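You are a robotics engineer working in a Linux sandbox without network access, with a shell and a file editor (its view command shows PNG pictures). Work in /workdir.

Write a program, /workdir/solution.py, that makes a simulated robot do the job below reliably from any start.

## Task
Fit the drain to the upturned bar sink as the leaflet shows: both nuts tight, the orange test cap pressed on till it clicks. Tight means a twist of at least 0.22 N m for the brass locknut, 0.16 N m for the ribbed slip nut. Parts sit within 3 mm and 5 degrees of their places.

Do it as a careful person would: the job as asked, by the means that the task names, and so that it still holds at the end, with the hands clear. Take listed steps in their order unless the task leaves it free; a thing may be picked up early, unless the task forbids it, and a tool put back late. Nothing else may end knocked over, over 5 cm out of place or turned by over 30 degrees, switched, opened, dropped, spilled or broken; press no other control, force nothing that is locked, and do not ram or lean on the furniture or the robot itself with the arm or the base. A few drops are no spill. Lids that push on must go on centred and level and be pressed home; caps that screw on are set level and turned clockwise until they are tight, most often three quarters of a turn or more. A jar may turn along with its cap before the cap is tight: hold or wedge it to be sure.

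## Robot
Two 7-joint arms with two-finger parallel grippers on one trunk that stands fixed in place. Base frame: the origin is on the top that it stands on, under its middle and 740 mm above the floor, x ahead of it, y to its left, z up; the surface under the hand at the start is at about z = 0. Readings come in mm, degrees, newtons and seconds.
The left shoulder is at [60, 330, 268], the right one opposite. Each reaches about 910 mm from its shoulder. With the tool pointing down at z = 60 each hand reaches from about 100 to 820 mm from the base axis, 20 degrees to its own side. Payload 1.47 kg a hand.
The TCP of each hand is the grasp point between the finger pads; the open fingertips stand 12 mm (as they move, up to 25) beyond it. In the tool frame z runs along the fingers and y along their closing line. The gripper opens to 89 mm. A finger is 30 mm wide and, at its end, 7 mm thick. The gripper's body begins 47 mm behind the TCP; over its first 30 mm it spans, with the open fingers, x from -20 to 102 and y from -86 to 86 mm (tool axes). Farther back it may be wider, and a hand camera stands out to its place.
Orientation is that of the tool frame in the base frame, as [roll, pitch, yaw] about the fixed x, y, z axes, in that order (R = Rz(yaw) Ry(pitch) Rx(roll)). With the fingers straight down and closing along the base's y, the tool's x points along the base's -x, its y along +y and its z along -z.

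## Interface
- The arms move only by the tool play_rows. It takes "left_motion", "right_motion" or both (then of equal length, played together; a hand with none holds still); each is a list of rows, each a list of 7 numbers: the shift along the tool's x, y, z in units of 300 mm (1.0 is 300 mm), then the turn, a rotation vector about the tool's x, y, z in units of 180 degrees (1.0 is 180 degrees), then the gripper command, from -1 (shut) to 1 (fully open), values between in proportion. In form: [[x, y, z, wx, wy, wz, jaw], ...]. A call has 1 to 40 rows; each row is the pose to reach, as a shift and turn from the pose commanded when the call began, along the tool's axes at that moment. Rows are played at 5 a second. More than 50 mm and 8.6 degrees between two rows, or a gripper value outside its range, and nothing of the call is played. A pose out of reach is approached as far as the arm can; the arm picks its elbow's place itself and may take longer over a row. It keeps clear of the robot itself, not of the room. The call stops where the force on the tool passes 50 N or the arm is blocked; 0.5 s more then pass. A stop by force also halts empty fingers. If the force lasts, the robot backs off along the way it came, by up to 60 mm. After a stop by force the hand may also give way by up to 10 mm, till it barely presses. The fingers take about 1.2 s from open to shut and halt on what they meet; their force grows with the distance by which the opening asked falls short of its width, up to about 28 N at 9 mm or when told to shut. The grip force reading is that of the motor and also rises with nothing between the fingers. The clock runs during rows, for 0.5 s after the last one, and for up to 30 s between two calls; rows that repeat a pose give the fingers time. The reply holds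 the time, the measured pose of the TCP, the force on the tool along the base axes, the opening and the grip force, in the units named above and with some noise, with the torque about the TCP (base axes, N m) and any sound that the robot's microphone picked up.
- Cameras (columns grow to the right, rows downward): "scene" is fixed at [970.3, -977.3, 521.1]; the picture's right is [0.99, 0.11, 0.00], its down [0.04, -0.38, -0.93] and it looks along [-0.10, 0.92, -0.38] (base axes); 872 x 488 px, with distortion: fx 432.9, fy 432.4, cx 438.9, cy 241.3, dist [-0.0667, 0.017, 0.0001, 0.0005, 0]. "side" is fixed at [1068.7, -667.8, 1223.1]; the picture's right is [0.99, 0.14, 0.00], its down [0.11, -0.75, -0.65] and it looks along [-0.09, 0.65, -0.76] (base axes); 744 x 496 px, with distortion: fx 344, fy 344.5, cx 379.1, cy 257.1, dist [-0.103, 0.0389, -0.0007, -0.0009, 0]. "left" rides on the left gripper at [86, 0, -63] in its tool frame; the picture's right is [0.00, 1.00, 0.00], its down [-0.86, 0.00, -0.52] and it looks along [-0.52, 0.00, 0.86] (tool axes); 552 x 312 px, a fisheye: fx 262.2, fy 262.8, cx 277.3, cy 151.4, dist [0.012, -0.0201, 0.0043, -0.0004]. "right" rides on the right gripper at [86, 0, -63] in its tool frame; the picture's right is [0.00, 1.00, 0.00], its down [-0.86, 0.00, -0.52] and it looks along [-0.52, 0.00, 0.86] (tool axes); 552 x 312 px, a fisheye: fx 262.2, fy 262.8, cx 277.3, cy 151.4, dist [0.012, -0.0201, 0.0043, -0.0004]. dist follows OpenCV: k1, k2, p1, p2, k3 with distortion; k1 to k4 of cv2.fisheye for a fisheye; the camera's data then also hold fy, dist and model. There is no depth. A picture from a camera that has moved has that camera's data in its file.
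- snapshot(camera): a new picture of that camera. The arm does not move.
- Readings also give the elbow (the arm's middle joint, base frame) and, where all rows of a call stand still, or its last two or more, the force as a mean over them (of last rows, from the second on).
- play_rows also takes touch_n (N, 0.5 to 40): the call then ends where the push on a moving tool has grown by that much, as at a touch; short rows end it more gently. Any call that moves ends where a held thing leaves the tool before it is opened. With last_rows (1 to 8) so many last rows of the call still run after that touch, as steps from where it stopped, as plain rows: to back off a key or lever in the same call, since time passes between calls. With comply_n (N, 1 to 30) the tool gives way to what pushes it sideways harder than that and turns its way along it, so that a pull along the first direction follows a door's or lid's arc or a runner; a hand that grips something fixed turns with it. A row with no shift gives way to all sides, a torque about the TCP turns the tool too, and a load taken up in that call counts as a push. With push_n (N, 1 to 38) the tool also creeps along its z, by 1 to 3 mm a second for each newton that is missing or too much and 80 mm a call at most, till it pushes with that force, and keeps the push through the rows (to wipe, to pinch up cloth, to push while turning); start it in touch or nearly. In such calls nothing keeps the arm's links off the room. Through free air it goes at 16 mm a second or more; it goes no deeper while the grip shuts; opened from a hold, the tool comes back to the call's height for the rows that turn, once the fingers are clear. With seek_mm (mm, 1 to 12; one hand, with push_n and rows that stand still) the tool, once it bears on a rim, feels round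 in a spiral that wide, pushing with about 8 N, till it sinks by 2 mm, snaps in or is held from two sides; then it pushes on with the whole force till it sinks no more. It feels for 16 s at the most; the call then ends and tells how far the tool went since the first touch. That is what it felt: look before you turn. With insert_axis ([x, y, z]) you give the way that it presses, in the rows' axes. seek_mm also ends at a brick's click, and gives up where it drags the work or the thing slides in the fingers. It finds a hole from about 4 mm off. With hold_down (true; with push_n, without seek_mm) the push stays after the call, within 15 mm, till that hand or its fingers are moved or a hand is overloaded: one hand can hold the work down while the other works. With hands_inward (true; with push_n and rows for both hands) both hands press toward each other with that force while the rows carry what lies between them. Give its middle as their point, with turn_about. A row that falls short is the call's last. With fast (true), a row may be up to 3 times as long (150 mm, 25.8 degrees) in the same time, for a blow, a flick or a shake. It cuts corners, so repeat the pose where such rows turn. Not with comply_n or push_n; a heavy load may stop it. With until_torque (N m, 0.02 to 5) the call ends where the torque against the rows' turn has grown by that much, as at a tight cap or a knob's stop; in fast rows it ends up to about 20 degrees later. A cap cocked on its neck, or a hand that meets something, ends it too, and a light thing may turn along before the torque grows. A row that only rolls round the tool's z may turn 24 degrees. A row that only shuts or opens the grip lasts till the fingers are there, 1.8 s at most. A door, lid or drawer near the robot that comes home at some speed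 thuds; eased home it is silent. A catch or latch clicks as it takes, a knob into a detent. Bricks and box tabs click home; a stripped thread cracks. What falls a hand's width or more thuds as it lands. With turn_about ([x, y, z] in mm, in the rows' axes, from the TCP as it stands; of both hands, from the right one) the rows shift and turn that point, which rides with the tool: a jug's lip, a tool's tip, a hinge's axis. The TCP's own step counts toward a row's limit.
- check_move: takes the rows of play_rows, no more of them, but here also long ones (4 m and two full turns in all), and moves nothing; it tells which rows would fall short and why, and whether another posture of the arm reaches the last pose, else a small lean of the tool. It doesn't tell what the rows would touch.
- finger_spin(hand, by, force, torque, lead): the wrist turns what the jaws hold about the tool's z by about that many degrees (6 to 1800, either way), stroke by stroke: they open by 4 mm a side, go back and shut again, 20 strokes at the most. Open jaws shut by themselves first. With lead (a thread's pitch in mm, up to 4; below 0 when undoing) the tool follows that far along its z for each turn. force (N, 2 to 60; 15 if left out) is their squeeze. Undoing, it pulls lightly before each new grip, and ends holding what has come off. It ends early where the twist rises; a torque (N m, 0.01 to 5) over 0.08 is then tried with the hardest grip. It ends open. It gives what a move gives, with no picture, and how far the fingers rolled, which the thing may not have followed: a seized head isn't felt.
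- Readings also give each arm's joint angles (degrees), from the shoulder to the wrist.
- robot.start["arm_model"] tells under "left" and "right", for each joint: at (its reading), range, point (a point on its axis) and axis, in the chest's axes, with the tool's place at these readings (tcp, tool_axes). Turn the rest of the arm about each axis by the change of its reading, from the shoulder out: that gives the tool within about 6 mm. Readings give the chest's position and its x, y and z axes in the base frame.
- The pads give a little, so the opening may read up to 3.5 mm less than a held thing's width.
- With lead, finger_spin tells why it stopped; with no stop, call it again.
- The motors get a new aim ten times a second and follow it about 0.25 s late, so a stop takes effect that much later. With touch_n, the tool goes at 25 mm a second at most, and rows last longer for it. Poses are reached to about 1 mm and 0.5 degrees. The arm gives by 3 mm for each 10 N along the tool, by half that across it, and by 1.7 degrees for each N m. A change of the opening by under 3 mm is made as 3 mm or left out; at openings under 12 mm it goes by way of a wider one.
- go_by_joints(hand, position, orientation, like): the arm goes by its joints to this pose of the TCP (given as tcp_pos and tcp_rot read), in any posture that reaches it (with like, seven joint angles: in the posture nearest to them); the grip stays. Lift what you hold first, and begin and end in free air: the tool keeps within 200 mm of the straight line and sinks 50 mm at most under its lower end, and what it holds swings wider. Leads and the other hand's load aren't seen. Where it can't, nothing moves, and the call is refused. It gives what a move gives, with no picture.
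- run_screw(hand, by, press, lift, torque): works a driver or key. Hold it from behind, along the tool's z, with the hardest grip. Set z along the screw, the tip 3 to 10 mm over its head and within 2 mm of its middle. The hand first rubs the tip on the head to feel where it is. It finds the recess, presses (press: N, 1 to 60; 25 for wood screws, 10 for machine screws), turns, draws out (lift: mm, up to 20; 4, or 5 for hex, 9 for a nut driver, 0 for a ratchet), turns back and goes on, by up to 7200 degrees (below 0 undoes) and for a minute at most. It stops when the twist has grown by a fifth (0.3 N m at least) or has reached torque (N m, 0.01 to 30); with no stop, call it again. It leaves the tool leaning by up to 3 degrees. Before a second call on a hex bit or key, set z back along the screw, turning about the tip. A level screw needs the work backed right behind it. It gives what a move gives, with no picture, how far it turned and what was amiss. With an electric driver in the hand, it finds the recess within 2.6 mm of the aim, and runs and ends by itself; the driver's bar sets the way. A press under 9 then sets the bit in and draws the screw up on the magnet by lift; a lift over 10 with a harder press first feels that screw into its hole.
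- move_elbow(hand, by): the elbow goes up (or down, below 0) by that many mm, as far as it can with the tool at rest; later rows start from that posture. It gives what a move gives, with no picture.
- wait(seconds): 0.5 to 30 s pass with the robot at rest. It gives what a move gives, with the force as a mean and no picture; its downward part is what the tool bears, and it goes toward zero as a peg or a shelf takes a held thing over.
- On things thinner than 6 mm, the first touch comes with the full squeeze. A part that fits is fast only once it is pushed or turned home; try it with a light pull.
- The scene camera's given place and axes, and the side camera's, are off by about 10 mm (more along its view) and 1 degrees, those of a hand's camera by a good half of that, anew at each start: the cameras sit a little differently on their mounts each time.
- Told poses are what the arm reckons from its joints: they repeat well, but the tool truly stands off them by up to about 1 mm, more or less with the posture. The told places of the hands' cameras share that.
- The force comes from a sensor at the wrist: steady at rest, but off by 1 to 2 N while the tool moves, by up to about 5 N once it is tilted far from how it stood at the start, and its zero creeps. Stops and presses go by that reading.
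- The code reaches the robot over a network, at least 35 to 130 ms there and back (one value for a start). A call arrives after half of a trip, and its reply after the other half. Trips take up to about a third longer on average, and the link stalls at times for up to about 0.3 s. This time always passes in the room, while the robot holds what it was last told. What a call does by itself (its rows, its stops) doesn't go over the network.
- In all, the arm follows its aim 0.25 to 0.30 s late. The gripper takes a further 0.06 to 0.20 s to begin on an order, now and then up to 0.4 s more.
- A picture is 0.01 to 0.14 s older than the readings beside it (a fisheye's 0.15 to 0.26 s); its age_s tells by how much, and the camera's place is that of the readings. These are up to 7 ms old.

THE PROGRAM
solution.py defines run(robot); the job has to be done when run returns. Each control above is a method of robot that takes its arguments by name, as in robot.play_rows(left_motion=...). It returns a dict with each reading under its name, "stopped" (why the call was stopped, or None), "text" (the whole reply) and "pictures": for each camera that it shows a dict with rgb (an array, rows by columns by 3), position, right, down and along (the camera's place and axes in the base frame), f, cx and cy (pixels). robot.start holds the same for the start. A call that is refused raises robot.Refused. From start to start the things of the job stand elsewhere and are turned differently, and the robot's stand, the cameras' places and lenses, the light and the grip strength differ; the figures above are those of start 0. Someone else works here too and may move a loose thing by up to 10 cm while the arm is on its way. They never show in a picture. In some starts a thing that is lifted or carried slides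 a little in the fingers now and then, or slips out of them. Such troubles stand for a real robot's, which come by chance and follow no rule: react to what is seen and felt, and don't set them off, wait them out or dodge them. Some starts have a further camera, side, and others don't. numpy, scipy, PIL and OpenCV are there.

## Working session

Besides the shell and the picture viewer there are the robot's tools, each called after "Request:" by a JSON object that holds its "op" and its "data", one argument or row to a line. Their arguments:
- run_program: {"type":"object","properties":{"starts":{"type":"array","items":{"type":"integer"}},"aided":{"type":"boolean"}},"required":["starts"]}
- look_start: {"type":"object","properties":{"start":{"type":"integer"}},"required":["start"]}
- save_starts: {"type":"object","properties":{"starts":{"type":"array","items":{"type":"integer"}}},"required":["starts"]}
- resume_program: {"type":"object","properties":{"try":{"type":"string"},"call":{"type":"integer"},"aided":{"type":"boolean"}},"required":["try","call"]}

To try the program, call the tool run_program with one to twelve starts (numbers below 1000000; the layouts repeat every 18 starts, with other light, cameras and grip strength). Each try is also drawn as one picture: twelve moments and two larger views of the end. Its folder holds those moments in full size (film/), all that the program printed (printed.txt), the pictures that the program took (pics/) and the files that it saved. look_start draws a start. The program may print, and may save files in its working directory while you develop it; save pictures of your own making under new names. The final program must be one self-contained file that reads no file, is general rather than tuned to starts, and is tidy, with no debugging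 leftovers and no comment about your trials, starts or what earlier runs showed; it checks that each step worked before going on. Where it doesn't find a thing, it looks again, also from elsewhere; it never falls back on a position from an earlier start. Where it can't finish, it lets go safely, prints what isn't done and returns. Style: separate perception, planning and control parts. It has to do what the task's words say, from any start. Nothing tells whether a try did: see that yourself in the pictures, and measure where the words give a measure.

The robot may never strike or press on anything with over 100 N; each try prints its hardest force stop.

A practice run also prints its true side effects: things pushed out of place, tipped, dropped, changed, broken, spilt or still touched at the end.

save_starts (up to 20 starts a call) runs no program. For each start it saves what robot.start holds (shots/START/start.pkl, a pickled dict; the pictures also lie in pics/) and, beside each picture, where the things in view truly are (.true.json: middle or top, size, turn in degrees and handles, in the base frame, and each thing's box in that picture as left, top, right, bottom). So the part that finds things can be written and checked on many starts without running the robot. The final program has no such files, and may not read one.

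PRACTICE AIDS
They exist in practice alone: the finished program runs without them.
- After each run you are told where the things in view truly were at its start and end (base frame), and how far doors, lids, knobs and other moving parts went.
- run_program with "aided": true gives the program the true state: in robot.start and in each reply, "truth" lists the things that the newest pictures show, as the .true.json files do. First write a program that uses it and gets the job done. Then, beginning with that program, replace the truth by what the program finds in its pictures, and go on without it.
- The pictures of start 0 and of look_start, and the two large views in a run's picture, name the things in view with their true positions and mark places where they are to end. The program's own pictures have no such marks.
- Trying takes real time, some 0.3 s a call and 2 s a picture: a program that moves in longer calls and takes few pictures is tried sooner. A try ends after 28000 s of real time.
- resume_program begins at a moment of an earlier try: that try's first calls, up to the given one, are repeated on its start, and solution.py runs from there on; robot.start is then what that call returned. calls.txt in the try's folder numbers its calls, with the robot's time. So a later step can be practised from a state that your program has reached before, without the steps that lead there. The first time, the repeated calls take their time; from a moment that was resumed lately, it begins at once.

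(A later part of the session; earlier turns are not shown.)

```bash
cd /workdir && cat src/c_view.py src/c_workplace.py
```

```text
class View:
    """A picture from a hand: its fisheye lens, the camera's place, and the fingers and arms that hide things in it."""

    def __init__(self, picture, tool, opening, screens=(), wood=None):
        self.image = picture["rgb"].astype(np.float32)
        self.focal = vec(picture["f"], picture.get("fy", picture["f"]))
        self.middle = vec(picture["cx"], picture["cy"])
        self.dist = [*picture["dist"][::-1], 1.0]
        axes = np.column_stack([picture["right"], picture["down"], picture["along"]])
        self.told = self.frame = Pose(np.array(picture["position"], float), Rotation.from_matrix(axes).as_matrix())
        self.tool, self.opening, self.screens = tool, opening, list(screens)
        smooth = cv2.GaussianBlur(self.image, (0, 0), 0.6)
        self.slope = [cv2.Scharr(smooth, cv2.CV_32F, *order, scale=1 / 32) for order in ((1, 0), (0, 1))]
        self.light = cv2.GaussianBlur(self.image.mean(axis=2), (0, 0), 3)
        self.wood = self.wood_tone() if wood is None else wood

    def remount(self, mount):
        """Correct the told place of the camera by a shift and a turn in its own axes."""
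        self.frame = Pose(np.zeros(3)).nudged(mount).carried_by(self.told)
        return self

    def project(self, points):
        local = self.frame.local(points)
        off = np.hypot(local[..., 0], local[..., 1]) + 1e-9
        angle = np.minimum(np.arctan2(off, local[..., 2]), 1.5)
        return local[..., :2] * (angle * np.polyval(self.dist, angle ** 2) / off)[..., None] * self.focal + self.middle

    def ground(self, pixels, height):
        """Where the rays through the pixels meet a level plane; far away for rays that do not."""
        flat = (pixels - self.middle) / self.focal
        angles = np.linspace(0, 1.4, 100)
        angle = np.interp(np.linalg.norm(flat, axis=-1, keepdims=True), angles * np.polyval(self.dist, angles ** 2), angles)
        rays = np.concatenate([unit(flat) * np.sin(angle), np.cos(angle)], axis=-1) @ self.frame.axes.T
        return self.frame.centre + rays * (self.frame.centre[2] - height) / np.maximum(-rays[..., 2:], 0.02)

    def shows(self, points):
        """Whether each point lies in the picture and is not behind a finger or a screen."""
        pixels = self.project(points)
        inside = np.all((pixels > 2) & (pixels < vec(*self.image.shape[1::-1]) - 3), axis=-1)
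        inside &= np.linalg.norm(pixels - self.middle, axis=-1) < self.image.shape[1] * 0.5 - 6
        centres, radii = finger_balls(self.opening)
        centres, rays = self.tool.place(centres) - self.frame.centre, points - self.frame.centre
        lengths = np.linalg.norm(rays, axis=-1, keepdims=True)
        ahead = rays / lengths @ centres.T
        along = np.minimum(ahead, lengths)
        inside &= np.all(np.sum(centres ** 2, axis=1) + along * (along - 2 * ahead) > (radii + 1.0) ** 2, axis=-1)
        for screen in self.screens:
            inside &= ~screen.hides(points, self.frame.centre)
        return inside

    def coarse_pixels(self):
        rows, columns = self.image.shape[:2]
        return np.stack(np.meshgrid(np.arange(1.5, columns, 4), np.arange(1.5, rows, 4)), axis=-1)

    def full_size(self, mask):
        return cv2.resize(mask.astype(np.uint8), self.image.shape[1::-1], interpolation=cv2.INTER_NEAREST) > 0

    @cached_property
    def open_pixels(self):
        """Mask of the pixels that show the room rather than the robot."""
        return self.full_size(ndimage.binary_erosion(self.shows(self.ground(self.coarse_pixels(), 0.0))))

    @cached_property
    def tones(self):
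        """For each pixel, in logarithms: redness, yellowness and brightness."""
        red, green, blue = np.moveaxis(np.log(cv2.GaussianBlur(self.image, (0, 0), 0.5) + 8.0), 2, 0)
        return np.dstack([red - green, green - blue, green])

    def wood_tone(self):
        """The tones of the bench top: the commonest among the yellower pixels before the robot."""
        pixels = self.coarse_pixels()
        ground = self.ground(pixels, 0.0)
        near = (np.linalg.norm(ground - vec(420, 0, 0), axis=-1) < 600) & self.shows(ground)
        tones = sample(self.tones, pixels)[near]
        tone = np.median(tones[tones[:, 1] > np.percentile(tones[:, 1], 65)], axis=0)
        for _ in range(4):
            tone = np.median(tones[np.linalg.norm((tones - tone)[:, :2], axis=1) < 0.1], axis=0)
        return tone

    def edge_strength(self, pixels, normals):
        """Contrast across the given directions; `pixels` has a row of samples for each direction."""
        across = sum(sample(s, pixels) * normals[:, None, i, None] for i, s in enumerate(self.slope))
        return np.linalg.norm(across, axis=-1)


def sample(image, pixels):
    pixels = np.atleast_2d(pixels).astype(np.float32)
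    values = cv2.remap(image, pixels.reshape(len(pixels), -1, 2), None, cv2.INTER_LINEAR, borderMode=cv2.BORDER_REPLICATE)
    return values.reshape(pixels.shape[:-1] + image.shape[2:])


class Outline:
    """The edges of a shape as they should appear in a view."""

    def __init__(self, shape, pose, view, others=()):
        points, tangents, outward = shape.edges(pose.local(view.frame.centre))
        seen = unobstructed(pose.place(points), view, others)
        self.view, self.points = view, points[seen]
        self.pixels = view.project(pose.place(self.points))
        along = unit(view.project(pose.place(self.points + 0.1 * tangents[seen])) - self.pixels)
        self.normals = np.column_stack([along[:, 1], -along[:, 0]])
        self.outer = np.linalg.norm(outward[seen], axis=1) > 0
        out = view.project(pose.place(self.points + 0.1 * outward[seen])) - self.pixels
        self.normals[np.sum(out * self.normals, axis=1) < 0] *= -1

    def nearest_edges(self, reach):
        """Offset (pixels) along each normal to the best edge within reach, and a weight for it."""
        steps = np.arange(-reach - 0.5, reach + 0.6, 0.5)
        strength = self.view.edge_strength(self.pixels[:, None] + self.normals[:, None] * steps[:, None], self.normals)
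        left, middle, right = strength[:, :-2], strength[:, 1:-1], strength[:, 2:]
        peaks = middle * (middle >= left) * (middle > right)
        best = np.argmax(np.sqrt(peaks) * np.exp(-(steps[1:-1] / reach) ** 2), axis=1)
        a, b, c, height = (v[np.arange(len(best)), best] for v in (left, middle, right, peaks))
        offsets = steps[1:-1][best] + 0.25 * np.clip((c - a) / np.maximum(2 * b - a - c, 1e-3), -1, 1)
        return offsets, self.saturate(height[:, None], self.pixels[:, None])[:, 0]

    def saturate(self, strength, pixels):
        contrast = (strength / (sample(self.view.light, pixels) + 25.0)) ** 2
        return contrast / (contrast + 0.05 ** 2)

    def support(self, shifts):
        """Mean edge evidence (0 to 1) for the outline moved by each shift in the picture."""
        pixels = self.pixels[:, None] + shifts
        return self.saturate(self.view.edge_strength(pixels, self.normals), pixels).mean(axis=0)

    def agreement(self):
        """Share of the outline that lies on edges of the picture."""
        offsets, weights = self.nearest_edges(2.0)
        return float(np.mean(weights * np.exp(-(offsets / 0.9) ** 2)))


def unobstructed(points, view, others):
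    seen = view.shows(points)
    for shape, pose in others:
        seen &= ~shape.hides(pose.local(points), pose.local(view.frame.centre))
    return seen


MOUNT_SLACK = vec(5, 5, 5, 0.5, 0.5, 0.5)


def fit(shape, pose, views, slack, others=(), axes=np.eye(3), mount=None, reaches=(4, 3, 2, 1.5, 1.5)):
    """The pose that lays the shape's edges on those of the views.

    `slack` is how far each of the six coordinates may stray (mm, degrees, along `axes`). With `mount`,
    the camera's mount is fitted too, and corrected in place.
    """
    slack = np.array([*slack, *(() if mount is None else MOUNT_SLACK)], float)
    state = np.array([*np.zeros(6), *(() if mount is None else mount)])

    def misses(values):
        moved = pose.nudged(values, axes)
        for view in views if mount is not None else ():
            view.remount(values[6:])
        return np.concatenate([np.sum((o.view.project(moved.place(o.points)) - o.pixels) * o.normals, axis=1) for o in outlines])

    for reach in reaches:
        outlines = [o for o in (Outline(shape, pose.nudged(state, axes), view, others) for view in views) if len(o.points) > 8]
        if not outlines:
            break
        offsets, weights = (np.concatenate(column) for column in zip(*(o.nearest_edges(reach) for o in outlines)))
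        jacobian = np.column_stack([misses(state + 0.05 * step) / 0.05 for step in np.eye(len(state))])
        change = np.zeros(len(state))
        for scale in (reach, reach / 2, reach / 3, reach / 4):
            trust = weights / (1 + ((jacobian @ change - offsets) / scale) ** 2) ** 2
            normal = jacobian.T * trust @ jacobian + np.diag(slack ** -2)
            change = np.linalg.solve(normal, jacobian.T @ (trust * offsets) - state / slack ** 2)
        state = state + change
        misses(state)
    if mount is not None:
        mount[:] = state[6:]
    return pose.nudged(state, axes)


def slide_onto(shape, pose, view, reach, others=()):
    """The pose, moved level by up to `reach` mm, at which the outline finds most edges."""
    outline = Outline(shape, pose, view, others)
    if len(outline.points) < 12:
        return pose
    step = np.linalg.norm(pose.centre - view.frame.centre) / view.focal[0]
    grid = np.arange(-reach, reach + step, step)
    moves = np.array([(x, y, 0) for x in grid for y in grid if np.hypot(x, y) <= reach])
    support = outline.support(view.project(pose.centre + moves) - view.project(pose.centre))
    return Pose(pose.centre + moves[np.argmax(support)], pose.axes)


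def ramp(values, zero, one):
    return np.clip((values - zero) / (one - zero), 0.0, 1.0)


def wood_map(view):
    """For each pixel: how much it looks like the bench top (0 to 1), and whether it counts at all."""
    return np.dstack([ramp(view.tones[..., 1] - view.wood[1], -0.11, 0.0), view.open_pixels]).astype(np.float32)


def search_border(sheet, views, middle, spread, yaws, wooden):
    """The level pose at which the sheet's border parts wood from other things best, and how well (0 to 1)."""
    maps, best = [wood_map(view) for view in views], (-np.inf, middle, 0.0)
    for step, stride in ((20.0, 3), (5.0, 1)):
        grid = best[1] + np.array([(x, y, 0) for x in np.arange(-spread, spread + 1, step) for y in np.arange(-spread, spread + 1, step)])
        pairs = sheet.points[::stride] + vec(-1, 1)[:, None, None] * (0.7 * step + 4) * sheet.outward[::stride]
        best = (-np.inf,)
        for yaw in yaws:
            contrast, count = np.zeros(len(grid)), np.full(len(grid), 0.4 * pairs.shape[1])
            for view, likeness in zip(views, maps):
                values = sample(likeness, view.project(grid[:, None, None] + pairs @ turn(UP, yaw).T))
                counts = values[..., 1].min(axis=1)
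                contrast += np.sum((values[:, 0, :, 0] - values[:, 1, :, 0]) * counts, axis=1)
                count += counts.sum(axis=1)
            scores = (1 if wooden else -1) * contrast / count
            best = max(best, (scores.max(), grid[np.argmax(scores)], yaw), key=lambda found: found[0])
        spread, yaws = 30.0, best[2] + (yaws[1] - yaws[0]) * np.arange(-1, 1.1, 0.25)
    return Pose(best[1], turn(UP, best[2])), best[0]


LEVEL_SLACK = (10, 10, 0.01, 0.01, 0.01, 2)


def find_leaflet(views):
    pose, score = search_border(LEAFLET, views, vec(280, 100, 0), 320, np.arange(-70, 71, 6.0), wooden=False)
    return fit(LEAFLET, pose, views, LEVEL_SLACK), score


def find_bench(views, leaflet):
    """The bench's front left corner; the leaflet stands on it and faces about the same way."""
    middle, yaw = leaflet.place(vec(520, 620, 0)), bearing(leaflet.axes[:, 0])
    pose, score = search_border(BENCH, views, middle, 260, yaw + np.arange(-16, 17, 2.0), wooden=True)
    return fit(BENCH, pose, views, LEVEL_SLACK), score


def find_sink(views, middle):
    pose, score = search_border(SINK_RIM, views, at_height(middle, 0), 260, np.arange(0, 90, 7.5), wooden=False)
    return fit(SINK_RIM, pose, views, LEVEL_SLACK).raised(SPIGOT_TOP), score


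def find_board(views, middle, cell_size=2.5, reach=330):
    """The board with the two pegs, by the faint lines that its four sides draw on the wood; and how well (0 to 1)."""
    steps = np.arange(-reach, reach, cell_size)
    grid = np.dstack([*np.meshgrid(middle[0] + steps, middle[1] + steps), np.full((len(steps),) * 2, BOARD_TOP)])
    slopes, seen = [], []
    for view in views:
        light = cv2.GaussianBlur(sample(view.tones, view.project(grid))[..., 2], (0, 0), 0.8)
        slopes.append(np.dstack(np.gradient(light)[::-1]))
        seen.append(sample(view.open_pixels.astype(np.float32), view.project(grid)) > 0.5)
    best = (-1.0,)
    for yaw in range(0, 180, 3):
        axes, score = turn(UP, yaw), 1.0
        for across in (0, 1):
            contrast = np.square(np.array(slopes) @ axes[:2, across])
            lines = np.sum(seen * contrast / (contrast + 0.02 ** 2), axis=0) / np.maximum(np.sum(seen, axis=0), 1)
            for side in (-1, 1):
                kernel = np.zeros((111, 111), np.float32)
                points = BOARD.points[BOARD.outward[:, across] * side > 0.5] @ axes.T / cell_size + 55.5
                kernel[points[:, 1].astype(int), points[:, 0].astype(int)] = 1 / len(points)
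                score = score * np.maximum(cv2.filter2D(lines, -1, kernel, borderType=cv2.BORDER_CONSTANT), 0.0) ** 0.25
        where = np.unravel_index(np.argmax(score), score.shape)
        best = max(best, (score[where], Pose(at_height(grid[where], 0), axes)), key=lambda found: found[0])
    return fit(BOARD, best[1], views, LEVEL_SLACK, reaches=(2, 1.5)), best[0]


def calibrate(views, sink):
    """The correction of a hand camera's mount, and the sink's place, from views of the bare spigot."""
    alone = [fit(SPIGOT, slide_onto(SPIGOT, sink, view, 22), [view], (5, 5, 3, 0.01, 0.01, 0.01)) for view in views]
    pixels = [view.project(pose.centre) for view, pose in zip(views, alone)]

    def misses(values):
        centre = at_height(values[6:], SPIGOT_TOP)
        seen = [view.remount(values[:6]).project(centre) - pixel for view, pixel in zip(views, pixels)]
        return np.concatenate([*seen, 0.3 * values[:6] / MOUNT_SLACK])

    values = least_squares(misses, np.concatenate([np.zeros(6), sink.centre[:2]]), loss="soft_l1").x
    misses(values)
    mount, sink = values[:6], Pose(at_height(values[6:], SPIGOT_TOP), sink.axes)
    return mount, fit(SPIGOT, sink, views, (5, 5, 0.01, 0.01, 0.01, 0.01), mount=mount)
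```

```bash
cd /workdir && cat src/c_x_find.py src/c_y_close.py
```

```text
COLOURS = {
    "black": lambda red, yellow, light: ramp(light, -0.35, -0.75) * ramp(np.maximum(red, yellow), 0.18, 0.06),
    "red": lambda red, yellow, light: ramp(red - yellow, 0.08, 0.22) * ramp(yellow, 0.22, 0.08) * ramp(red, 0.05, 0.15),
    "orange": lambda red, yellow, light: ramp(red, 0.15, 0.28) * ramp(yellow, -0.06, 0.06) * ramp(red - 0.6 * yellow, -0.02, 0.08),
    "brass": lambda red, yellow, light: ramp(yellow - red, 0.08, 0.2) * ramp(yellow, 0.02, 0.1),
    "white": lambda red, yellow, light: ramp(red + yellow, -0.07, -0.18) * ramp(light, -1.1, -0.6)}


@dataclass
class Sighting:
    pose: Pose
    score: float  # colour contrast plus agreement of the edges, each 0 to 1


def colour_map(view, colour, wood):
    return COLOURS[colour](*np.moveaxis(view.tones - wood, 2, 0)).astype(np.float32)


def local_wood(view, bench_mask):
    """For each pixel, the tones of the bare wood around it."""
    change = view.tones - view.wood
    weight = bench_mask * np.exp(-np.sum((change / vec(0.12, 0.1, 0.6)) ** 2, axis=2, dtype=np.float32))
    total = cv2.blur(np.dstack([change * weight[..., None], weight]).astype(np.float32), (71, 71))
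    return view.wood + total[..., :3] / (total[..., 3:] + 0.03)


def evidence(shape, pose, view, colours, shifts, others=()):
    """For each shift in the picture: the colour contrast of the shape with its surroundings, and its outline."""
    outline = Outline(shape, pose, view, others)
    surface = pose.place(shape.surface(pose.local(view.frame.centre)))
    seen = unobstructed(surface, view, others)
    if np.sum(seen) < max(6, 0.3 * len(seen)) or np.sum(outline.outer) < 10:
        return np.zeros(len(shifts)), None
    margin = 1.5 + 1.5 * view.focal[0] / np.linalg.norm(pose.centre - view.frame.centre)
    beyond = (outline.pixels + margin * outline.normals)[outline.outer]
    inside, outside = (sample(colours, pixels[:, None] + shifts).mean(axis=0) for pixels in (view.project(surface[seen]), beyond))
    return inside - outside, outline


def judge(shape, pose, view, colours, others=()):
    contrast, outline = evidence(shape, pose, view, colours, np.zeros((1, 2)), others)
    return Sighting(pose, contrast[0] + outline.agreement() if outline else 0.0)


def best_move(shape, pose, view, colours, moves, others=()):
    """The best of the poses that the moves lead to."""
    shifts = view.project(pose.centre + moves) - view.project(pose.centre)
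    contrast, outline = evidence(shape, pose, view, colours, shifts, others)
    scores = contrast + outline.support(shifts) if outline else contrast
    return Sighting(Pose(pose.centre + moves[np.argmax(scores)], pose.axes), scores.max())


def disc(radius, step):
    grid = step * np.arange(-int(radius / step), int(radius / step) + 1)
    return np.array([(x, y, 0) for x in grid for y in grid if np.hypot(x, y) <= radius])


def resting_axes(part, any_way):
    """Ways in which a part may lie; with `any_way`, also those that only a fall would leave it in."""
    tilts = [(0, 1)] + ([(92, 24)] if part is TAILPIECE else [] if part in RINGS else [(20, 6)])
    if any_way:
        tilts += [(20, 6)] if part in RINGS else [(180, 1)] if part is TAILPIECE else [(180, 1), (90, 12)]
    spins = (0, 15, 30) if part.shape.flats else (0,)
    return [turn(heading(360 * i / count), tilt) @ turn(UP, spin) for tilt, count in tilts for i in range(count) for spin in spins]


def colour_spots(part, view, colours, count):
    """Pixels at the middles of the patches that have the part's colour and about its size."""
    size = part.shape.radius * view.focal[0] / view.frame.centre[2]
    blurred = cv2.GaussianBlur(colours, (0, 0), 0.7 * size)
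    rows, columns = np.nonzero((blurred == ndimage.maximum_filter(blurred, int(2 * size) + 1)) & (blurred > 0.04))
    return np.column_stack([columns, rows])[np.argsort(-blurred[rows, columns])[:count]].astype(float)


def sight_at(part, view, colours, pixel, levels, any_way=False):
    """The part's likeliest pose near a pixel, resting on one of the levels."""
    shape, found = part.shape, []
    for level, axes in itertools.product(levels, resting_axes(part, any_way)):
        centre = view.ground(pixel, level - shape.lowest(Pose(np.zeros(3), axes)))
        step = max(np.linalg.norm(centre - view.frame.centre) / view.focal[0], 1.5)
        found.append(best_move(shape, Pose(centre, axes), view, colours, disc(shape.radius + 4, step)))
    found = sorted(found, key=lambda sighting: -sighting.score)[:4]
    tilt = 2 if part in RINGS and not any_way else 8
    poses = [sighting.pose for sighting in found] + ([found[0].pose.reversed()] if 60 < found[0].pose.tilt < 120 else [])
    fitted = [fit(shape, pose, [view], (6, 6, 3, tilt, tilt, 10), reaches=(3, 2, 2, 1.5)) for pose in poses]
    return max((judge(shape, pose, view, colours) for pose in fitted), key=lambda sighting: sighting.score)


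def sight_loose(part, view, cell, any_way=False):
    """Sightings of a part that lies on the bench, the best first."""
    ground = view.ground(view.coarse_pixels(), 10.0)
    local = cell.bench.local(ground)
    bare = np.all((local[..., :2] < 0) & (local[..., :2] > -vec(BENCH_DEPTH, BENCH_WIDTH)), axis=-1)
    for block in cell.screens():
        bare &= ~block.hides(ground, view.frame.centre)
    bare = view.full_size(bare) & view.open_pixels
    colours = colour_map(view, part.colour, local_wood(view, bare)) * bare
    levels = ((RAIL_TOP, 4.0) if any_way else (RAIL_TOP,)) if part in RINGS else (4.0,)
    found = [sight_at(part, view, colours, pixel, levels, any_way) for pixel in colour_spots(part, view, colours, 4)]
    return sorted(found, key=lambda sighting: -sighting.score)


def rail_bearing(view, ring):
    """The way the rails run under a ring: that of the stripes seen through its hole."""
    points = ring.centre + disc(19.0, 0.7)
    points = points[view.shows(points)]
    light = sample(view.tones, view.project(points))[:, 2]

    def striping(angle):
        bins = np.round((points - ring.centre) @ heading(angle + 90) + 20).astype(int)
        return np.sum(np.bincount(bins, light - light.mean()) ** 2 / np.maximum(np.bincount(bins), 1))

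    return max(range(180), key=striping)


def likeness(shape, pose, view, colours, others=()):
    """A sighting scored by how much of the shape shows its colour, plus the agreement of its edges."""
    surface = pose.place(shape.surface(pose.local(view.frame.centre)))
    surface = surface[unobstructed(surface, view, others)]
    outline = Outline(shape, pose, view, others)
    if len(surface) < 3 or len(outline.points) < 9:
        return Sighting(pose, 0.0)
    return Sighting(pose, float(sample(colours, view.project(surface)).mean()) + outline.agreement())


def best_fit(part, view, starts, slack, axes=np.eye(3), others=()):
    """The best fit from several starts, each a pose and a handicap for how unlikely it is."""
    colours = colour_map(view, part.colour, view.wood)

    def fitted(start, reaches):
        pose = fit(part.shape, start[0], [view], slack, others, axes, reaches=reaches)
        sighting = likeness(part.shape, pose, view, colours, others)
        return sighting.score - start[1], sighting, start

    rough = sorted((fitted(start, (4, 2.5)) for start in starts[1:]), key=lambda found: -found[0])
    starts = starts[:1] + [start for _, _, start in rough[:4]]
    return max((fitted(start, (4, 3, 2, 1.5, 1.5)) for start in starts), key=lambda found: found[0])[1]


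def sight_held(part, view, held):
    """The part between the fingers, in the tool frame. It may have slid along the pads, mostly downward, or swung."""
    pose, closing = held.carried_by(view.tool), view.tool.axes[:, 1]
    sideways = unit(np.cross(UP, closing))
    axes = np.column_stack([sideways, closing, np.cross(sideways, closing)])
    slides = [(x, z, 0) for x in (0, -2, 2, -4, 4, -7, 7) for z in (0, -3, 3, 6, 10)]
    slides += [(0, z, angle) for z in (0, 5) for angle in (-20, -10, 10, 20)]
    starts = [(pose.nudged(vec(x, 0, z, 0, angle, 0), axes), 0.04 * abs(x) + 0.008 * abs(z) + 0.005 * abs(angle)) for x, z, angle in slides]
    found = best_fit(part, view, starts, (1.5 if part is TAILPIECE else 0.3, 0.7, 1.5, 0.3, 3, 0.3), axes)
    return Sighting(found.pose.within(view.tool), found.score)


def sight_stack(view, cell, others=()):
    """The sink's place from the spigot and all that is on it, and how well the picture bears it out."""
    stack = Assembly([(shape, pose.within(cell.sink)) for shape, pose in cell.stack()])
    starts = [cell.sink, slide_onto(stack, cell.sink, view, 12, others)]
    poses = [fit(stack, pose, [view], (3, 3, 0.01, 0.01, 0.01, 0.01), others, reaches=(3, 2, 1.5)) for pose in starts]
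    outlines = [Outline(stack, pose, view, others) for pose in poses]
    found = [Sighting(pose, outline.agreement() if len(outline.points) > 30 else 0.0) for pose, outline in zip(poses, outlines)]
    return found[0] if found[0].score > found[1].score - 0.03 else found[1]


def sight_on_stack(part, view, cell, expected):
    """The part on the spigot: where it is expected, or hung up higher, level or aslant."""
    others = [(shape, pose) for shape, pose in cell.stack() if shape is not part.shape]
    play, handicap = (0.2, 0.2) if part is SLIP_NUT else (0.6, 0.08)
    rise, tilt = (9.5, 18) if part in RINGS else (4, 13)
    hung = [expected.raised(height) for height in (4, 8, 14, -5)]
    hung += [expected.nudged(vec(0, 0, rise, *(tilt * heading(angle)))) for angle in range(0, 360, 30)]
    starts = [(expected, 0.0)] + [(pose, handicap) for pose in hung]
    return best_fit(part, view, starts, (play, play, 1.5, 1.5, 1.5, 5), others=others)


def agreement(shape, pose, views):
    return np.mean([outline.agreement() if len(outline.points) > 8 else 0.0 for outline in (Outline(shape, pose, view) for view in views)])


def rest_on(shape, pose, level, views, tilt_slack):
    """The best fit among the poses that rest on a level."""
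    for reaches in ((3, 2), (2, 1.5)):
        ray = pose.centre - views[-1].frame.centre
        pose = Pose(pose.centre - (shape.lowest(pose) - level) * ray / ray[2], pose.axes)
        pose = fit(shape, pose, views, (3, 3, 0.1, tilt_slack, tilt_slack, 5), reaches=reaches)
    return pose


def refine(part, pose, views):
    """The pose of a loose part from close views. It most likely lies flat on one of the levels, or else leans on one."""
    shape = part.shape
    free = fit(shape, pose, views, (5, 5, 3, 5, 5, 10))
    flat = free.tilted_to(min(part.flat, key=lambda tilt: abs(tilt - free.tilt)))
    found = [(free, 0.1)]
    for start, tilt_slack, handicap in ((flat, 0.05, 0.0), (free, 2.0, 0.05)):
        levels = [level for level in LEVELS if abs(level - shape.lowest(start)) < 10]
        found += [(rest_on(shape, start, level, views, tilt_slack), handicap) for level in levels]
    return max(found, key=lambda pair: agreement(shape, pair[0], views) - pair[1])[0]


def sight_again(part, view, expected):
    """A loose part in a close view, looked for near where it is expected."""
    colours = colour_map(view, part.colour, view.wood)
    step = np.linalg.norm(expected.centre - view.frame.centre) / view.focal[0] * 1.5
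    guesses = [expected, expected.reversed()] if 60 < expected.tilt < 120 else [expected]
    guesses += [best_move(part.shape, pose, view, colours, disc(24, step)).pose for pose in guesses]
    levels = [level for level in LEVELS if abs(level - part.shape.lowest(expected)) < 14]
    if levels:
        any_way = expected.tilt > 40 and part is not TAILPIECE
        guesses.append(sight_at(part, view, colours, view.project(guesses[-1].centre), levels, any_way).pose)
    found = [judge(part.shape, refine(part, pose, [view]), view, colours) for pose in guesses]
    return max(found, key=lambda sighting: sighting.score)
```

```bash
cd /workdir && cat src/e_plan.py src/f_grasp.py
```

```text
class Setback(Exception):
    """A step did not work out; it may be tried again."""


class NoWay(Setback):
    """No safe way was found to make a move, and it was not made."""


def leaflet_face(leaflet):
    """Frame at the middle of the leaflet's top edge: y along that edge, z down the slope."""
    down = unit(vec(LEAFLET_FRONT - LEAFLET_BACK, 0, -LEAFLET_HEIGHT))
    return Pose(vec(LEAFLET_BACK, 0, LEAFLET_HEIGHT), frame_on(down)).carried_by(leaflet)


@dataclass
class Cell:
    """What has been seen of the workplace."""
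    bench: Pose = None    # front left corner of the top; x points out at the front
    leaflet: Pose = None  # middle of its footprint; x points the way it faces
    sink: Pose = None     # middle of the spigot's top
    board: Pose = None    # middle of the footprint of the board with the two pegs
    loose: dict = field(default_factory=dict)
    fitted: dict = field(default_factory=dict)
    unhooked: bool = False
    rail_passed: bool = False

    def stack(self):
        """The spigot and what is on it, as (shape, pose), lowest first."""
        return [(SPIGOT, self.sink)] + [(part.shape, pose) for part, pose in self.fitted.items()]

    def stack_top(self):
        return max(pose.centre[2] + shape.high for shape, pose in self.stack())

    def centre_on_stack(self, part, height):
        self.fitted[part] = Pose(at_height(self.sink.centre, height), turn(UP, bearing(self.fitted[part].axes[:, 0])))

    def rests_well(self, part):
        """Whether the part lies level round the spigot, no higher than it does when let go there."""
        pose = self.fitted[part]
        return part.seat - 2.8 < pose.centre[2] < part.rest + 2.8 and pose.tilt < 6 and gap_xy(pose.centre, self.sink.centre) < 3

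    def is_seated(self, part):
        return self.rests_well(part) and self.fitted[part].centre[2] < part.seat + 2.8

    def rail(self, rise=0.0):
        """The rod that stands out from the stud behind the bench; with `rise`, also the air above it."""
        return Block(self.bench.place(vec(-700, -330, 458 + rise / 2)), vec(0, 190, rise / 2), self.bench.axes, 10.0)

    def room_blocks(self):
        blocks = [Block.capsule((-30, 0, 80), (-175, 0, 700), 32)]
        if self.bench is not None:
            stud = Block(self.bench.place(vec(-690, 342, 500)), vec(50, 490, 1000), self.bench.axes)
            lamp = Block(self.bench.place(vec(-1085, -328, 400)), vec(90, 120, 400), self.bench.axes)
            blocks += [self.rail(300.0 * self.rail_passed), stud, lamp]
        return blocks

    def leaflet_blocks(self):
        if self.leaflet is None:
            return [Block(vec(200, 15, 0), vec(100, 285, LEAFLET_HEIGHT + 5))]
        face, length = leaflet_face(self.leaflet), np.hypot(LEAFLET_FRONT - LEAFLET_BACK, LEAFLET_HEIGHT)
        return [Block(face.place(vec(0, 0, length / 2)), vec(3, LEAFLET_HALF, length / 2), face.axes),
                Block(face.centre, vec(0, LEAFLET_HALF, 0), face.axes, 15.0),
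                Block(self.leaflet.place(vec(-35, 0, 50)), vec(60, LEAFLET_HALF, 50), self.leaflet.axes)]

    def bowl(self, margin=0.0):
        half = vec(BOWL_HALF - 20, BOWL_HALF - 20, BOWL_TOP - 20)
        return Block(at_height(self.sink.centre, 0), half, self.sink.axes, 20.0 + margin)

    def screens(self):
        """The big things that hide the bench top."""
        return [self.rim(10), self.bowl(), *self.leaflet_blocks()]

    def solid_blocks(self, leaflet=True):
        """What the arms keep off at all times. The hand works close to bench and bowl, so these are drawn small."""
        work = [] if self.sink is None else [Block(vec(0, 0, -20), vec(2000, 2000, 10)), self.bowl(-10)]
        return self.room_blocks() + work + (self.leaflet_blocks() if leaflet else [])

    def part_blocks(self, but=None):
        pegs = [] if self.board is None else [Block(self.board.place(peg), PEG_HALF, cylinder=True) for peg in PEGS]
        return pegs + [part.shape.bounds(pose) for part, pose in self.loose.items() if part is not but]

    def board_blocks(self):
        return [] if self.board is None else [Block(self.board.centre, BOARD_HALF, self.board.axes)]

    def rim(self, height):
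        return Block(at_height(self.sink.centre, 0), vec(RIM_HALF, RIM_HALF, height), self.sink.axes)

    def is_free(self, points, margin):
        """Whether the points lie on the bare bench top, this far from its edges and from all that stands on it."""
        local = self.bench.local(points)[..., :2]
        on_bench = np.all((local < -3 * margin) & (local > 3 * margin - vec(BENCH_DEPTH, BENCH_WIDTH)))
        blocks = [self.rim(BOWL_TOP), *self.board_blocks(), *self.part_blocks(), *self.leaflet_blocks()]
        return on_bench and all(block.distance(points).min() > margin for block in blocks)

    def move_sink(self, pose):
        self.fitted = {part: at.within(self.sink).carried_by(pose) for part, at in self.fitted.items()}
        self.sink = pose

    def air_blocks(self):
        """What is kept clear of on the way from one place to another."""
        if self.sink is None:
            return [Block(np.zeros(3), vec(2000, 2000, 150))]
        column = Block.capsule(at_height(self.sink.centre, 0), at_height(self.sink.centre, self.stack_top() - 20), 30)
        return [Block(np.zeros(3), vec(2000, 2000, 45)), self.bowl(15), column] + self.part_blocks()


def hand_gap(tool, opening, blocks):
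    """Smallest gap between the hand, with the fingers this far open, and the blocks."""
    centres, radii = finger_balls(opening)
    for a, b, radius in HAND_CAPSULES:
        balls = balls_along(a, b, radius)
        centres, radii = np.vstack([centres, balls]), np.append(radii, [radius] * len(balls))
    return min((block.distance(tool.place(centres)) - radii).min() for block in blocks)


@dataclass
class Option:
    """One way to do a step: the first pose is reached through free air, the others by straight moves."""
    cost: float
    poses: list
    scope: float = 0.0  # of a grasp: mm that the hand may stop short; of a wrench: degrees in a stroke


@dataclass
class Plan:
    cost: float
    arm: object
    posture: np.ndarray
    option: Option


class Planner:
    """Chooses arm, posture and route so that nothing but the fingers comes near anything."""
    SAFE_GAP, GOOD_GAP = 12.0, 40.0

    def __init__(self, cell, arms):
        self.cell, self.arms = cell, arms

    def other(self, arm):
        return next(other for other in self.arms if other is not arm)

    def blocks_for(self, arm, leaflet=True):
        other = self.other(arm)
        return self.cell.solid_blocks(leaflet) + other.kin.blocks(other.posture)

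    def gaps_along(self, arm, postures, poses, blocks):
        """For each posture at the first pose: the arm's least gap on straight moves through the rest."""
        gaps = arm.kin.clearance(postures, blocks, fingers=False)
        for start, end in zip(poses, poses[1:]):
            trail, good = arm.kin.follow(postures, start, end)
            along = arm.kin.clearance(trail.reshape(-1, 7), blocks, fingers=False).reshape(len(trail), -1)
            gaps, postures = np.where(good, np.minimum(gaps, along.min(axis=0)), -100.0), trail[-1]
        return gaps

    def rate(self, arm, option, blocks, in_room):
        """The best posture for an option, as a plan, or None."""
        if not all(arm.kin.may_reach(pose) for pose in option.poses):
            return None
        postures = arm.kin.postures_for(option.poses[0])
        if len(postures):
            postures = postures[(arm.kin.clearance(postures, blocks) > self.SAFE_GAP) & in_room(postures)]
        if not len(postures):
            return None
        gaps = self.gaps_along(arm, postures, option.poses, blocks)
        postures, gaps = postures[gaps > self.SAFE_GAP], gaps[gaps > self.SAFE_GAP]
        if not len(postures):
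            return None
        ways = np.linspace(arm.posture, postures, 10)[1:-1]
        way_gaps = arm.kin.clearance(ways.reshape(-1, 7), blocks).reshape(len(ways), -1).min(axis=0)
        other = self.other(arm)
        elbow_gaps = self.gaps_along(arm, postures, option.poses, other.kin.blocks(other.posture)[:10])
        costs = (option.cost + 0.6 * np.maximum(self.GOOD_GAP - gaps, 0) + np.clip(15 - way_gaps, 0, 30)
                 + np.clip(30 - elbow_gaps, 0, 60)
                 + 0.1 * np.maximum(50 - postures[:, 3], 0) + 0.03 * np.abs(postures[:, 4])
                 + np.abs(postures - arm.posture) @ vec(0.03, 0.03, 0.02, 0.0, 0.02, 0.0, 0.01))
        return Plan(costs.min(), arm, postures[np.argmin(costs)], option)

    def plans(self, options, arms, leaflet=True, keep_off=()):
        """Yields workable plans, the best first. An arm that is in the way is expected to make room."""
        blocks, found = self.cell.solid_blocks(leaflet) + list(keep_off), []
        fixed = self.cell.room_blocks() + self.cell.leaflet_blocks()
        rooms = [arm.kin.shoulder_room(arm.posture, fixed) for arm in arms]
        for option in sorted(options, key=lambda option: option.cost):
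            while found and found[-1].cost < option.cost + 3.0:
                yield found.pop()
            rated = [self.rate(arm, option, blocks + [self.other(arm).kin.column], room) for arm, room in zip(arms, rooms)]
            found = sorted(found + [plan for plan in rated if plan], key=lambda plan: -plan.cost)
        yield from reversed(found)

    def least_cost(self, options, arms):
        return next((plan.cost for plan in self.plans(options, arms)), np.inf)

    def route(self, arm, posture):
        blocks = self.blocks_for(arm) + self.cell.air_blocks()
        for margin, tries in ((30, 150), (20, 400), (12, 800), (7, 1500)):
            route = find_route(arm.kin, arm.posture, posture, blocks, margin, tries)
            if route:
                return route
        raise NoWay("no route was found")


PRE_OPEN, PINCH_OPENING = 15.0, 40.0
TAMPS = ((44.0, 117.0), (50.0, 0.0))  # openings, and how low the spigot lets the fingertips go with each
STANDOFFS = (115.0, 50.0)
PALM = 47.0
STROKE_RESERVE = 30.0
SLANTS = ((50, 0), (58, 2), (42, 4), (68, 6), (80, 12), (90, 16), (100, 22), (115, 44), (130, 48))
CAMERA_PLACE, CAMERA_AXIS = vec(86, 0, -63), unit(vec(-0.52, 0, 0.86))


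def leaning(yaw, lean):
    """Tool orientation with the camera on the side `yaw`, and the fingers tipped towards that side by `lean`."""
    return pointing_down(yaw) @ turn((0, lean, 0))


def view_options(target, distance, yaw, lean, freedom=30):
    """Tool poses from which the hand's camera has the target in the middle, as near to the given view as may be."""
    options = []
    for turned, tipped, nearer in itertools.product(range(-freedom, freedom + 1, 15), (0, -12, 12, 24), (0, 0.12)):
        axes = leaning(yaw + turned, lean + tipped)
        tool = Pose(target - axes @ (CAMERA_PLACE + distance * (1 - nearer) * CAMERA_AXIS), axes)
        options.append(Option(0.3 * abs(turned) + 0.5 * abs(tipped) + 60 * nearer, [tool]))
    return options


def floor_under(part, pose):
    """Height that the fingertips may go down to beside a part; astride the rings' rails that is their board."""
    level = min(LEVELS, key=lambda height: abs(height - part.shape.lowest(pose)))
    return BOARD_TOP if level == RAIL_TOP and not part.offset else level


def grasp_pose(part, pose, axes, floor):
    """Tool pose that holds the part with this orientation, and how far the fingertips then reach past its band."""
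    band = pose.place(vec(0, 0, part.band)) + part.offset * axes[:, 1]
    corner = 15.0 * abs(axes[2, 0]) + (part.width / 2 + 7) * abs(axes[2, 1])
    overlap = min(part.overlap[0], (band[2] - corner - floor - (0.0 if part in RINGS else 1.5)) / -axes[2, 2])
    return Pose(band - axes[:, 2] * (fingertip(part.width) - overlap), axes), overlap


def lying_orientations(pose, slants):
    """Tool orientations that close across a lying tube, at the given angles to its axis, each with what it costs."""
    side = unit(np.cross(UP, pose.axis))
    for (slant, cost), flip in itertools.product(slants, (1, -1)):
        down = turn(side, -slant) @ -pose.axis
        yield np.column_stack([np.cross(flip * side, down), flip * side, down]), cost


def upright_orientations(cell, part, pose, across):
    """Tool orientations whose closing line is square to the part's axis, each with what it costs.

    `across` is the bearing at which the fingers had best close, if there is one.
    """
    if part.shape.flats:
        yaws = bearing(pose.axes[:, 0]) + 22.5 + np.arange(0, 360, 45)
    else:
        yaws = np.arange(0, 360, 15) + (bearing((cell.board or cell.bench).axes[:, 0]) if across is None else across)
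    for yaw, lean in itertools.product(yaws, (0, 12, -12, 24, -24, 36, -36)):
        closing = unit(np.cross(-pose.axis, heading(yaw)))
        axes = np.column_stack([np.cross(closing, -pose.axis), closing, -pose.axis]) @ turn((0, lean, 0))
        askew = 0.0 if across is None else abs(wrap(yaw - 90 - across, 180))
        if axes[2, 2] < -0.72 and askew < 28:
            yield axes, 0.9 * abs(lean) + 0.6 * askew + 40 * abs(closing[2])


def grasp_options(cell, part, across=None, failed=()):
    """Ways to take a loose part; those like the tool poses that have failed cost more."""
    pose, blocks, options = cell.loose[part], [cell.bowl(), *cell.part_blocks(but=part)], []
    if gap_xy(pose.centre, cell.sink.centre) > 12:
        blocks += [shape.bounds(at) for shape, at in cell.stack()]
    lowest = floor_under(part, pose)
    for axes, cost in lying_orientations(pose, SLANTS) if pose.tilt > 60 else upright_orientations(cell, part, pose, across):
        for floor in sorted({lowest, max(lowest, BOARD_TOP)}):
            tool, overlap = grasp_pose(part, pose, axes, floor)
            poses = [tool.drawn_back(distance) for distance in STANDOFFS] + [tool]
            near = blocks + (cell.board_blocks() if floor < BOARD_TOP else [])
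            gap = min(hand_gap(at, part.width + PRE_OPEN, near) for at in (poses[1], tool.drawn_back(25), tool))
            repeats = sum((axes[:, 1] @ other.axes[:, 1]) ** 4 for other in failed if gap_xy(other.centre, tool.centre) < 25)
            if overlap >= part.overlap[1] and gap > 1.5:
                options.append(Option(cost + max(15 - gap, 0) + 15 * (floor > lowest) + 40 * repeats, poses, overlap - part.overlap[1]))
                break
    return options


def lay_down_options(cell, part, held, origin):
    """Ways to lay a part on the bare bench near where it was taken, turned to any side."""
    lying, options = held.carried_by(origin), []
    rest = lying.centre[2] - part.shape.lowest(lying)
    for offset, angle in itertools.product(disc(190, 37), range(0, 360, 30)):
        pose = Pose(at_height(lying.centre + offset, rest), turn(UP, angle) @ lying.axes)
        if cell.is_free(pose.place(np.outer((-25, 0, 25), UP)), 42):
            tool = Pose(np.zeros(3)).within(held).carried_by(pose)
            options.append(Option(np.linalg.norm(offset) / 4, [tool.raised(110), tool.raised(15), tool]))
    return options


def tool_holding(held, centre, yaw):
    """Tool pose that puts a part, held at `held` in the tool frame, upright at `centre`; the fingers close along yaw - 90."""
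    side = unit(vec(0, 1, 0) - held.axis * held.axis[1])
    axes = turn(UP, yaw) @ np.array([np.cross(held.axis, side), -side, held.axis])
    return Pose(centre - axes @ held.centre, axes)


def lowering(cell, part, held, target, yaw):
    """Tool poses that bring a held part down on the stack: high enough to see, just over the top, and at the lowest."""
    top = cell.stack_top()
    over, near, down = (tool_holding(held, at_height(target, z), yaw) for z in (top - part.shape.low + 60, top - part.shape.low + 8, part.release[0]))
    palm = down.centre[2] + (PALM - 5) * -down.axis[2] - 20 * abs(down.axes[2, 0])
    return [over, near, down.raised(max(top - palm, 0.0) if part is SLIP_NUT else 0.0)]


def vantage(part, held, tool, point):
    """The nearest pose behind the given one from which the hand's camera sees the point past the held part."""
    back = -unit(at_height(tool.axis, 0))
    axes = turn(np.cross(back, UP), max(130 - tool.tilt, 0)) @ tool.axes
    for distance in range(0, 240, 15):
        at = Pose(tool.centre + distance * back, axes)
        hidden = part.shape.bounds(held.carried_by(at)).hides(point, at.place(CAMERA_PLACE))
        if not hidden and unit(at.local(point) - CAMERA_PLACE) @ CAMERA_AXIS > 0.9:
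            return Pose(at.centre + min(distance, 25) * back, axes)
    return tool


def place_options(cell, part, held):
    """Ways to put a held part on the stack. Their poses: where to look from, then those of the lowering."""
    top, options = at_height(cell.sink.centre, cell.stack_top()), []
    for yaw in range(0, 360, 30):
        poses = lowering(cell, part, held, top, yaw)
        if hand_gap(poses[-1], part.width, [cell.bowl()]) > 0:
            options.append(Option(0.0, [vantage(part, held, poses[0], top), *poses]))
    return options


def wrench_pose(part, nut, yaw):
    """Tool pose whose fingers hold a nut on the spigot."""
    thread = THREADS[part]
    axes = leaning(yaw, thread.lean)
    return Pose(nut - axes[:, 2] * (fingertip(part.width) - thread.overlap), axes)


def wrench_options(part, pose):
    """Ways to reach a nut and to turn it through a stroke. Their poses: far, near, holding, and along the stroke."""
    yaws = bearing(pose.axes[:, 0]) + 22.5 + np.arange(0, 360, 45) if part.shape.flats else np.arange(0, 360, 20)
    options = []
    for (rank, stroke), yaw in itertools.product(enumerate(THREADS[part].strokes), yaws):
        arc = [wrench_pose(part, pose.centre, yaw - angle) for angle in np.arange(0, stroke + STROKE_RESERVE + 1, 30)]
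        options.append(Option(12.0 * rank, [arc[0].drawn_back(100).raised(50), arc[0].drawn_back(55), *arc], stroke))
    return options


def press_options(top):
    """Shut fingertips straight down on a point: high above it, just above it, and pressing."""
    return [Option(0.0, [Pose(top + UP * (fingertip(0) + rise), pointing_down(yaw)) for rise in (70, 6, -15)]) for yaw in range(0, 360, 30)]


def tamp_options(cell, part, askew):
    """Fingertips astride the spigot, over a ring that is hung up: above it, near it, and down in two stages.

    One finger is best over the ring's high side, or `askew` degrees round from there.
    """
    tips = [(TAMPS[0][0], SPIGOT_TOP + 45), (TAMPS[0][0], SPIGOT_TOP + 5)]
    tips += [(opening, max(lowest, part.rest + part.shape.high - 1)) for opening, lowest in TAMPS]
    options = []
    for angle in range(0, 360, 30):
        axes = pointing_down(bearing(cell.fitted[part].axis) + 90 + askew + angle)
        poses = [Pose(at_height(cell.sink.centre, z + fingertip(opening)), axes) for opening, z in tips]
        options.append(Option(0.4 * abs(wrap(angle, 180)), poses))
    return options


def pinch_options(leaflet, shift):
    """Ways to pinch the leaflet's top edge and to slide it along that edge."""
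    face, options = leaflet_face(leaflet), []
    for along, side, swing in itertools.product((-40, -100, -160), (90, -90), (0, 20, -20, 40, -40)):
        axes = face.axes @ turn(UP, side) @ turn((0, swing, 0))
        tool = Pose(face.place(vec(0, along, 18)) - fingertip(0) * axes[:, 2], axes)
        options.append(Option(0.15 * abs(swing), [tool.drawn_back(90), tool, Pose(tool.centre + shift, axes)]))
    return options


def is_hooked(cell, kin, posture):
    """Whether the arm reaches forward over the rod behind the bench, with its elbow behind it and well short of its free end."""
    rod = cell.rail(300.0)
    elbow = (kin.balls(posture[None])[0, kin.ball_link == 2][-1] - rod.centre) @ rod.axes
    return kin.clearance(posture[None], [rod])[0] < 0 and elbow[0] < 0 and elbow[1] > 70 - rod.half[1]


def unhooking(posture):
    """Postures that lead the left arm's elbow round the rod's free end, leaning back while the shoulder swings."""
    return np.array([posture, (min(posture[0], 0), -58, 0, 120, 0, 70, 0.8 * posture[6]), (-72, -70, 0, 103, 0, 64, 0.4 * posture[6]),
                     (-105, -67, 15, 102, 0, 62, 0.2 * posture[6]), (-110, -40, 70, 105, 10, 62, 0), (-125, -22, 120, 105, 15, 60, 0)])


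def leaflet_shift(cell, kin, route):
    """The least slide of the leaflet along its edge that takes it out of the route's way."""
    postures = evenly_spaced(route, 80)
    for distance in range(0, 200, 10):
        shift = -distance * cell.leaflet.axes[:, 1]
        moved = replace(cell, leaflet=Pose(cell.leaflet.centre + shift, cell.leaflet.axes))
        if kin.gaps(postures, moved.leaflet_blocks())[:, :-1].min() > 18:
            return shift
    raise Setback("the leaflet cannot be moved out of the left arm's way")
```

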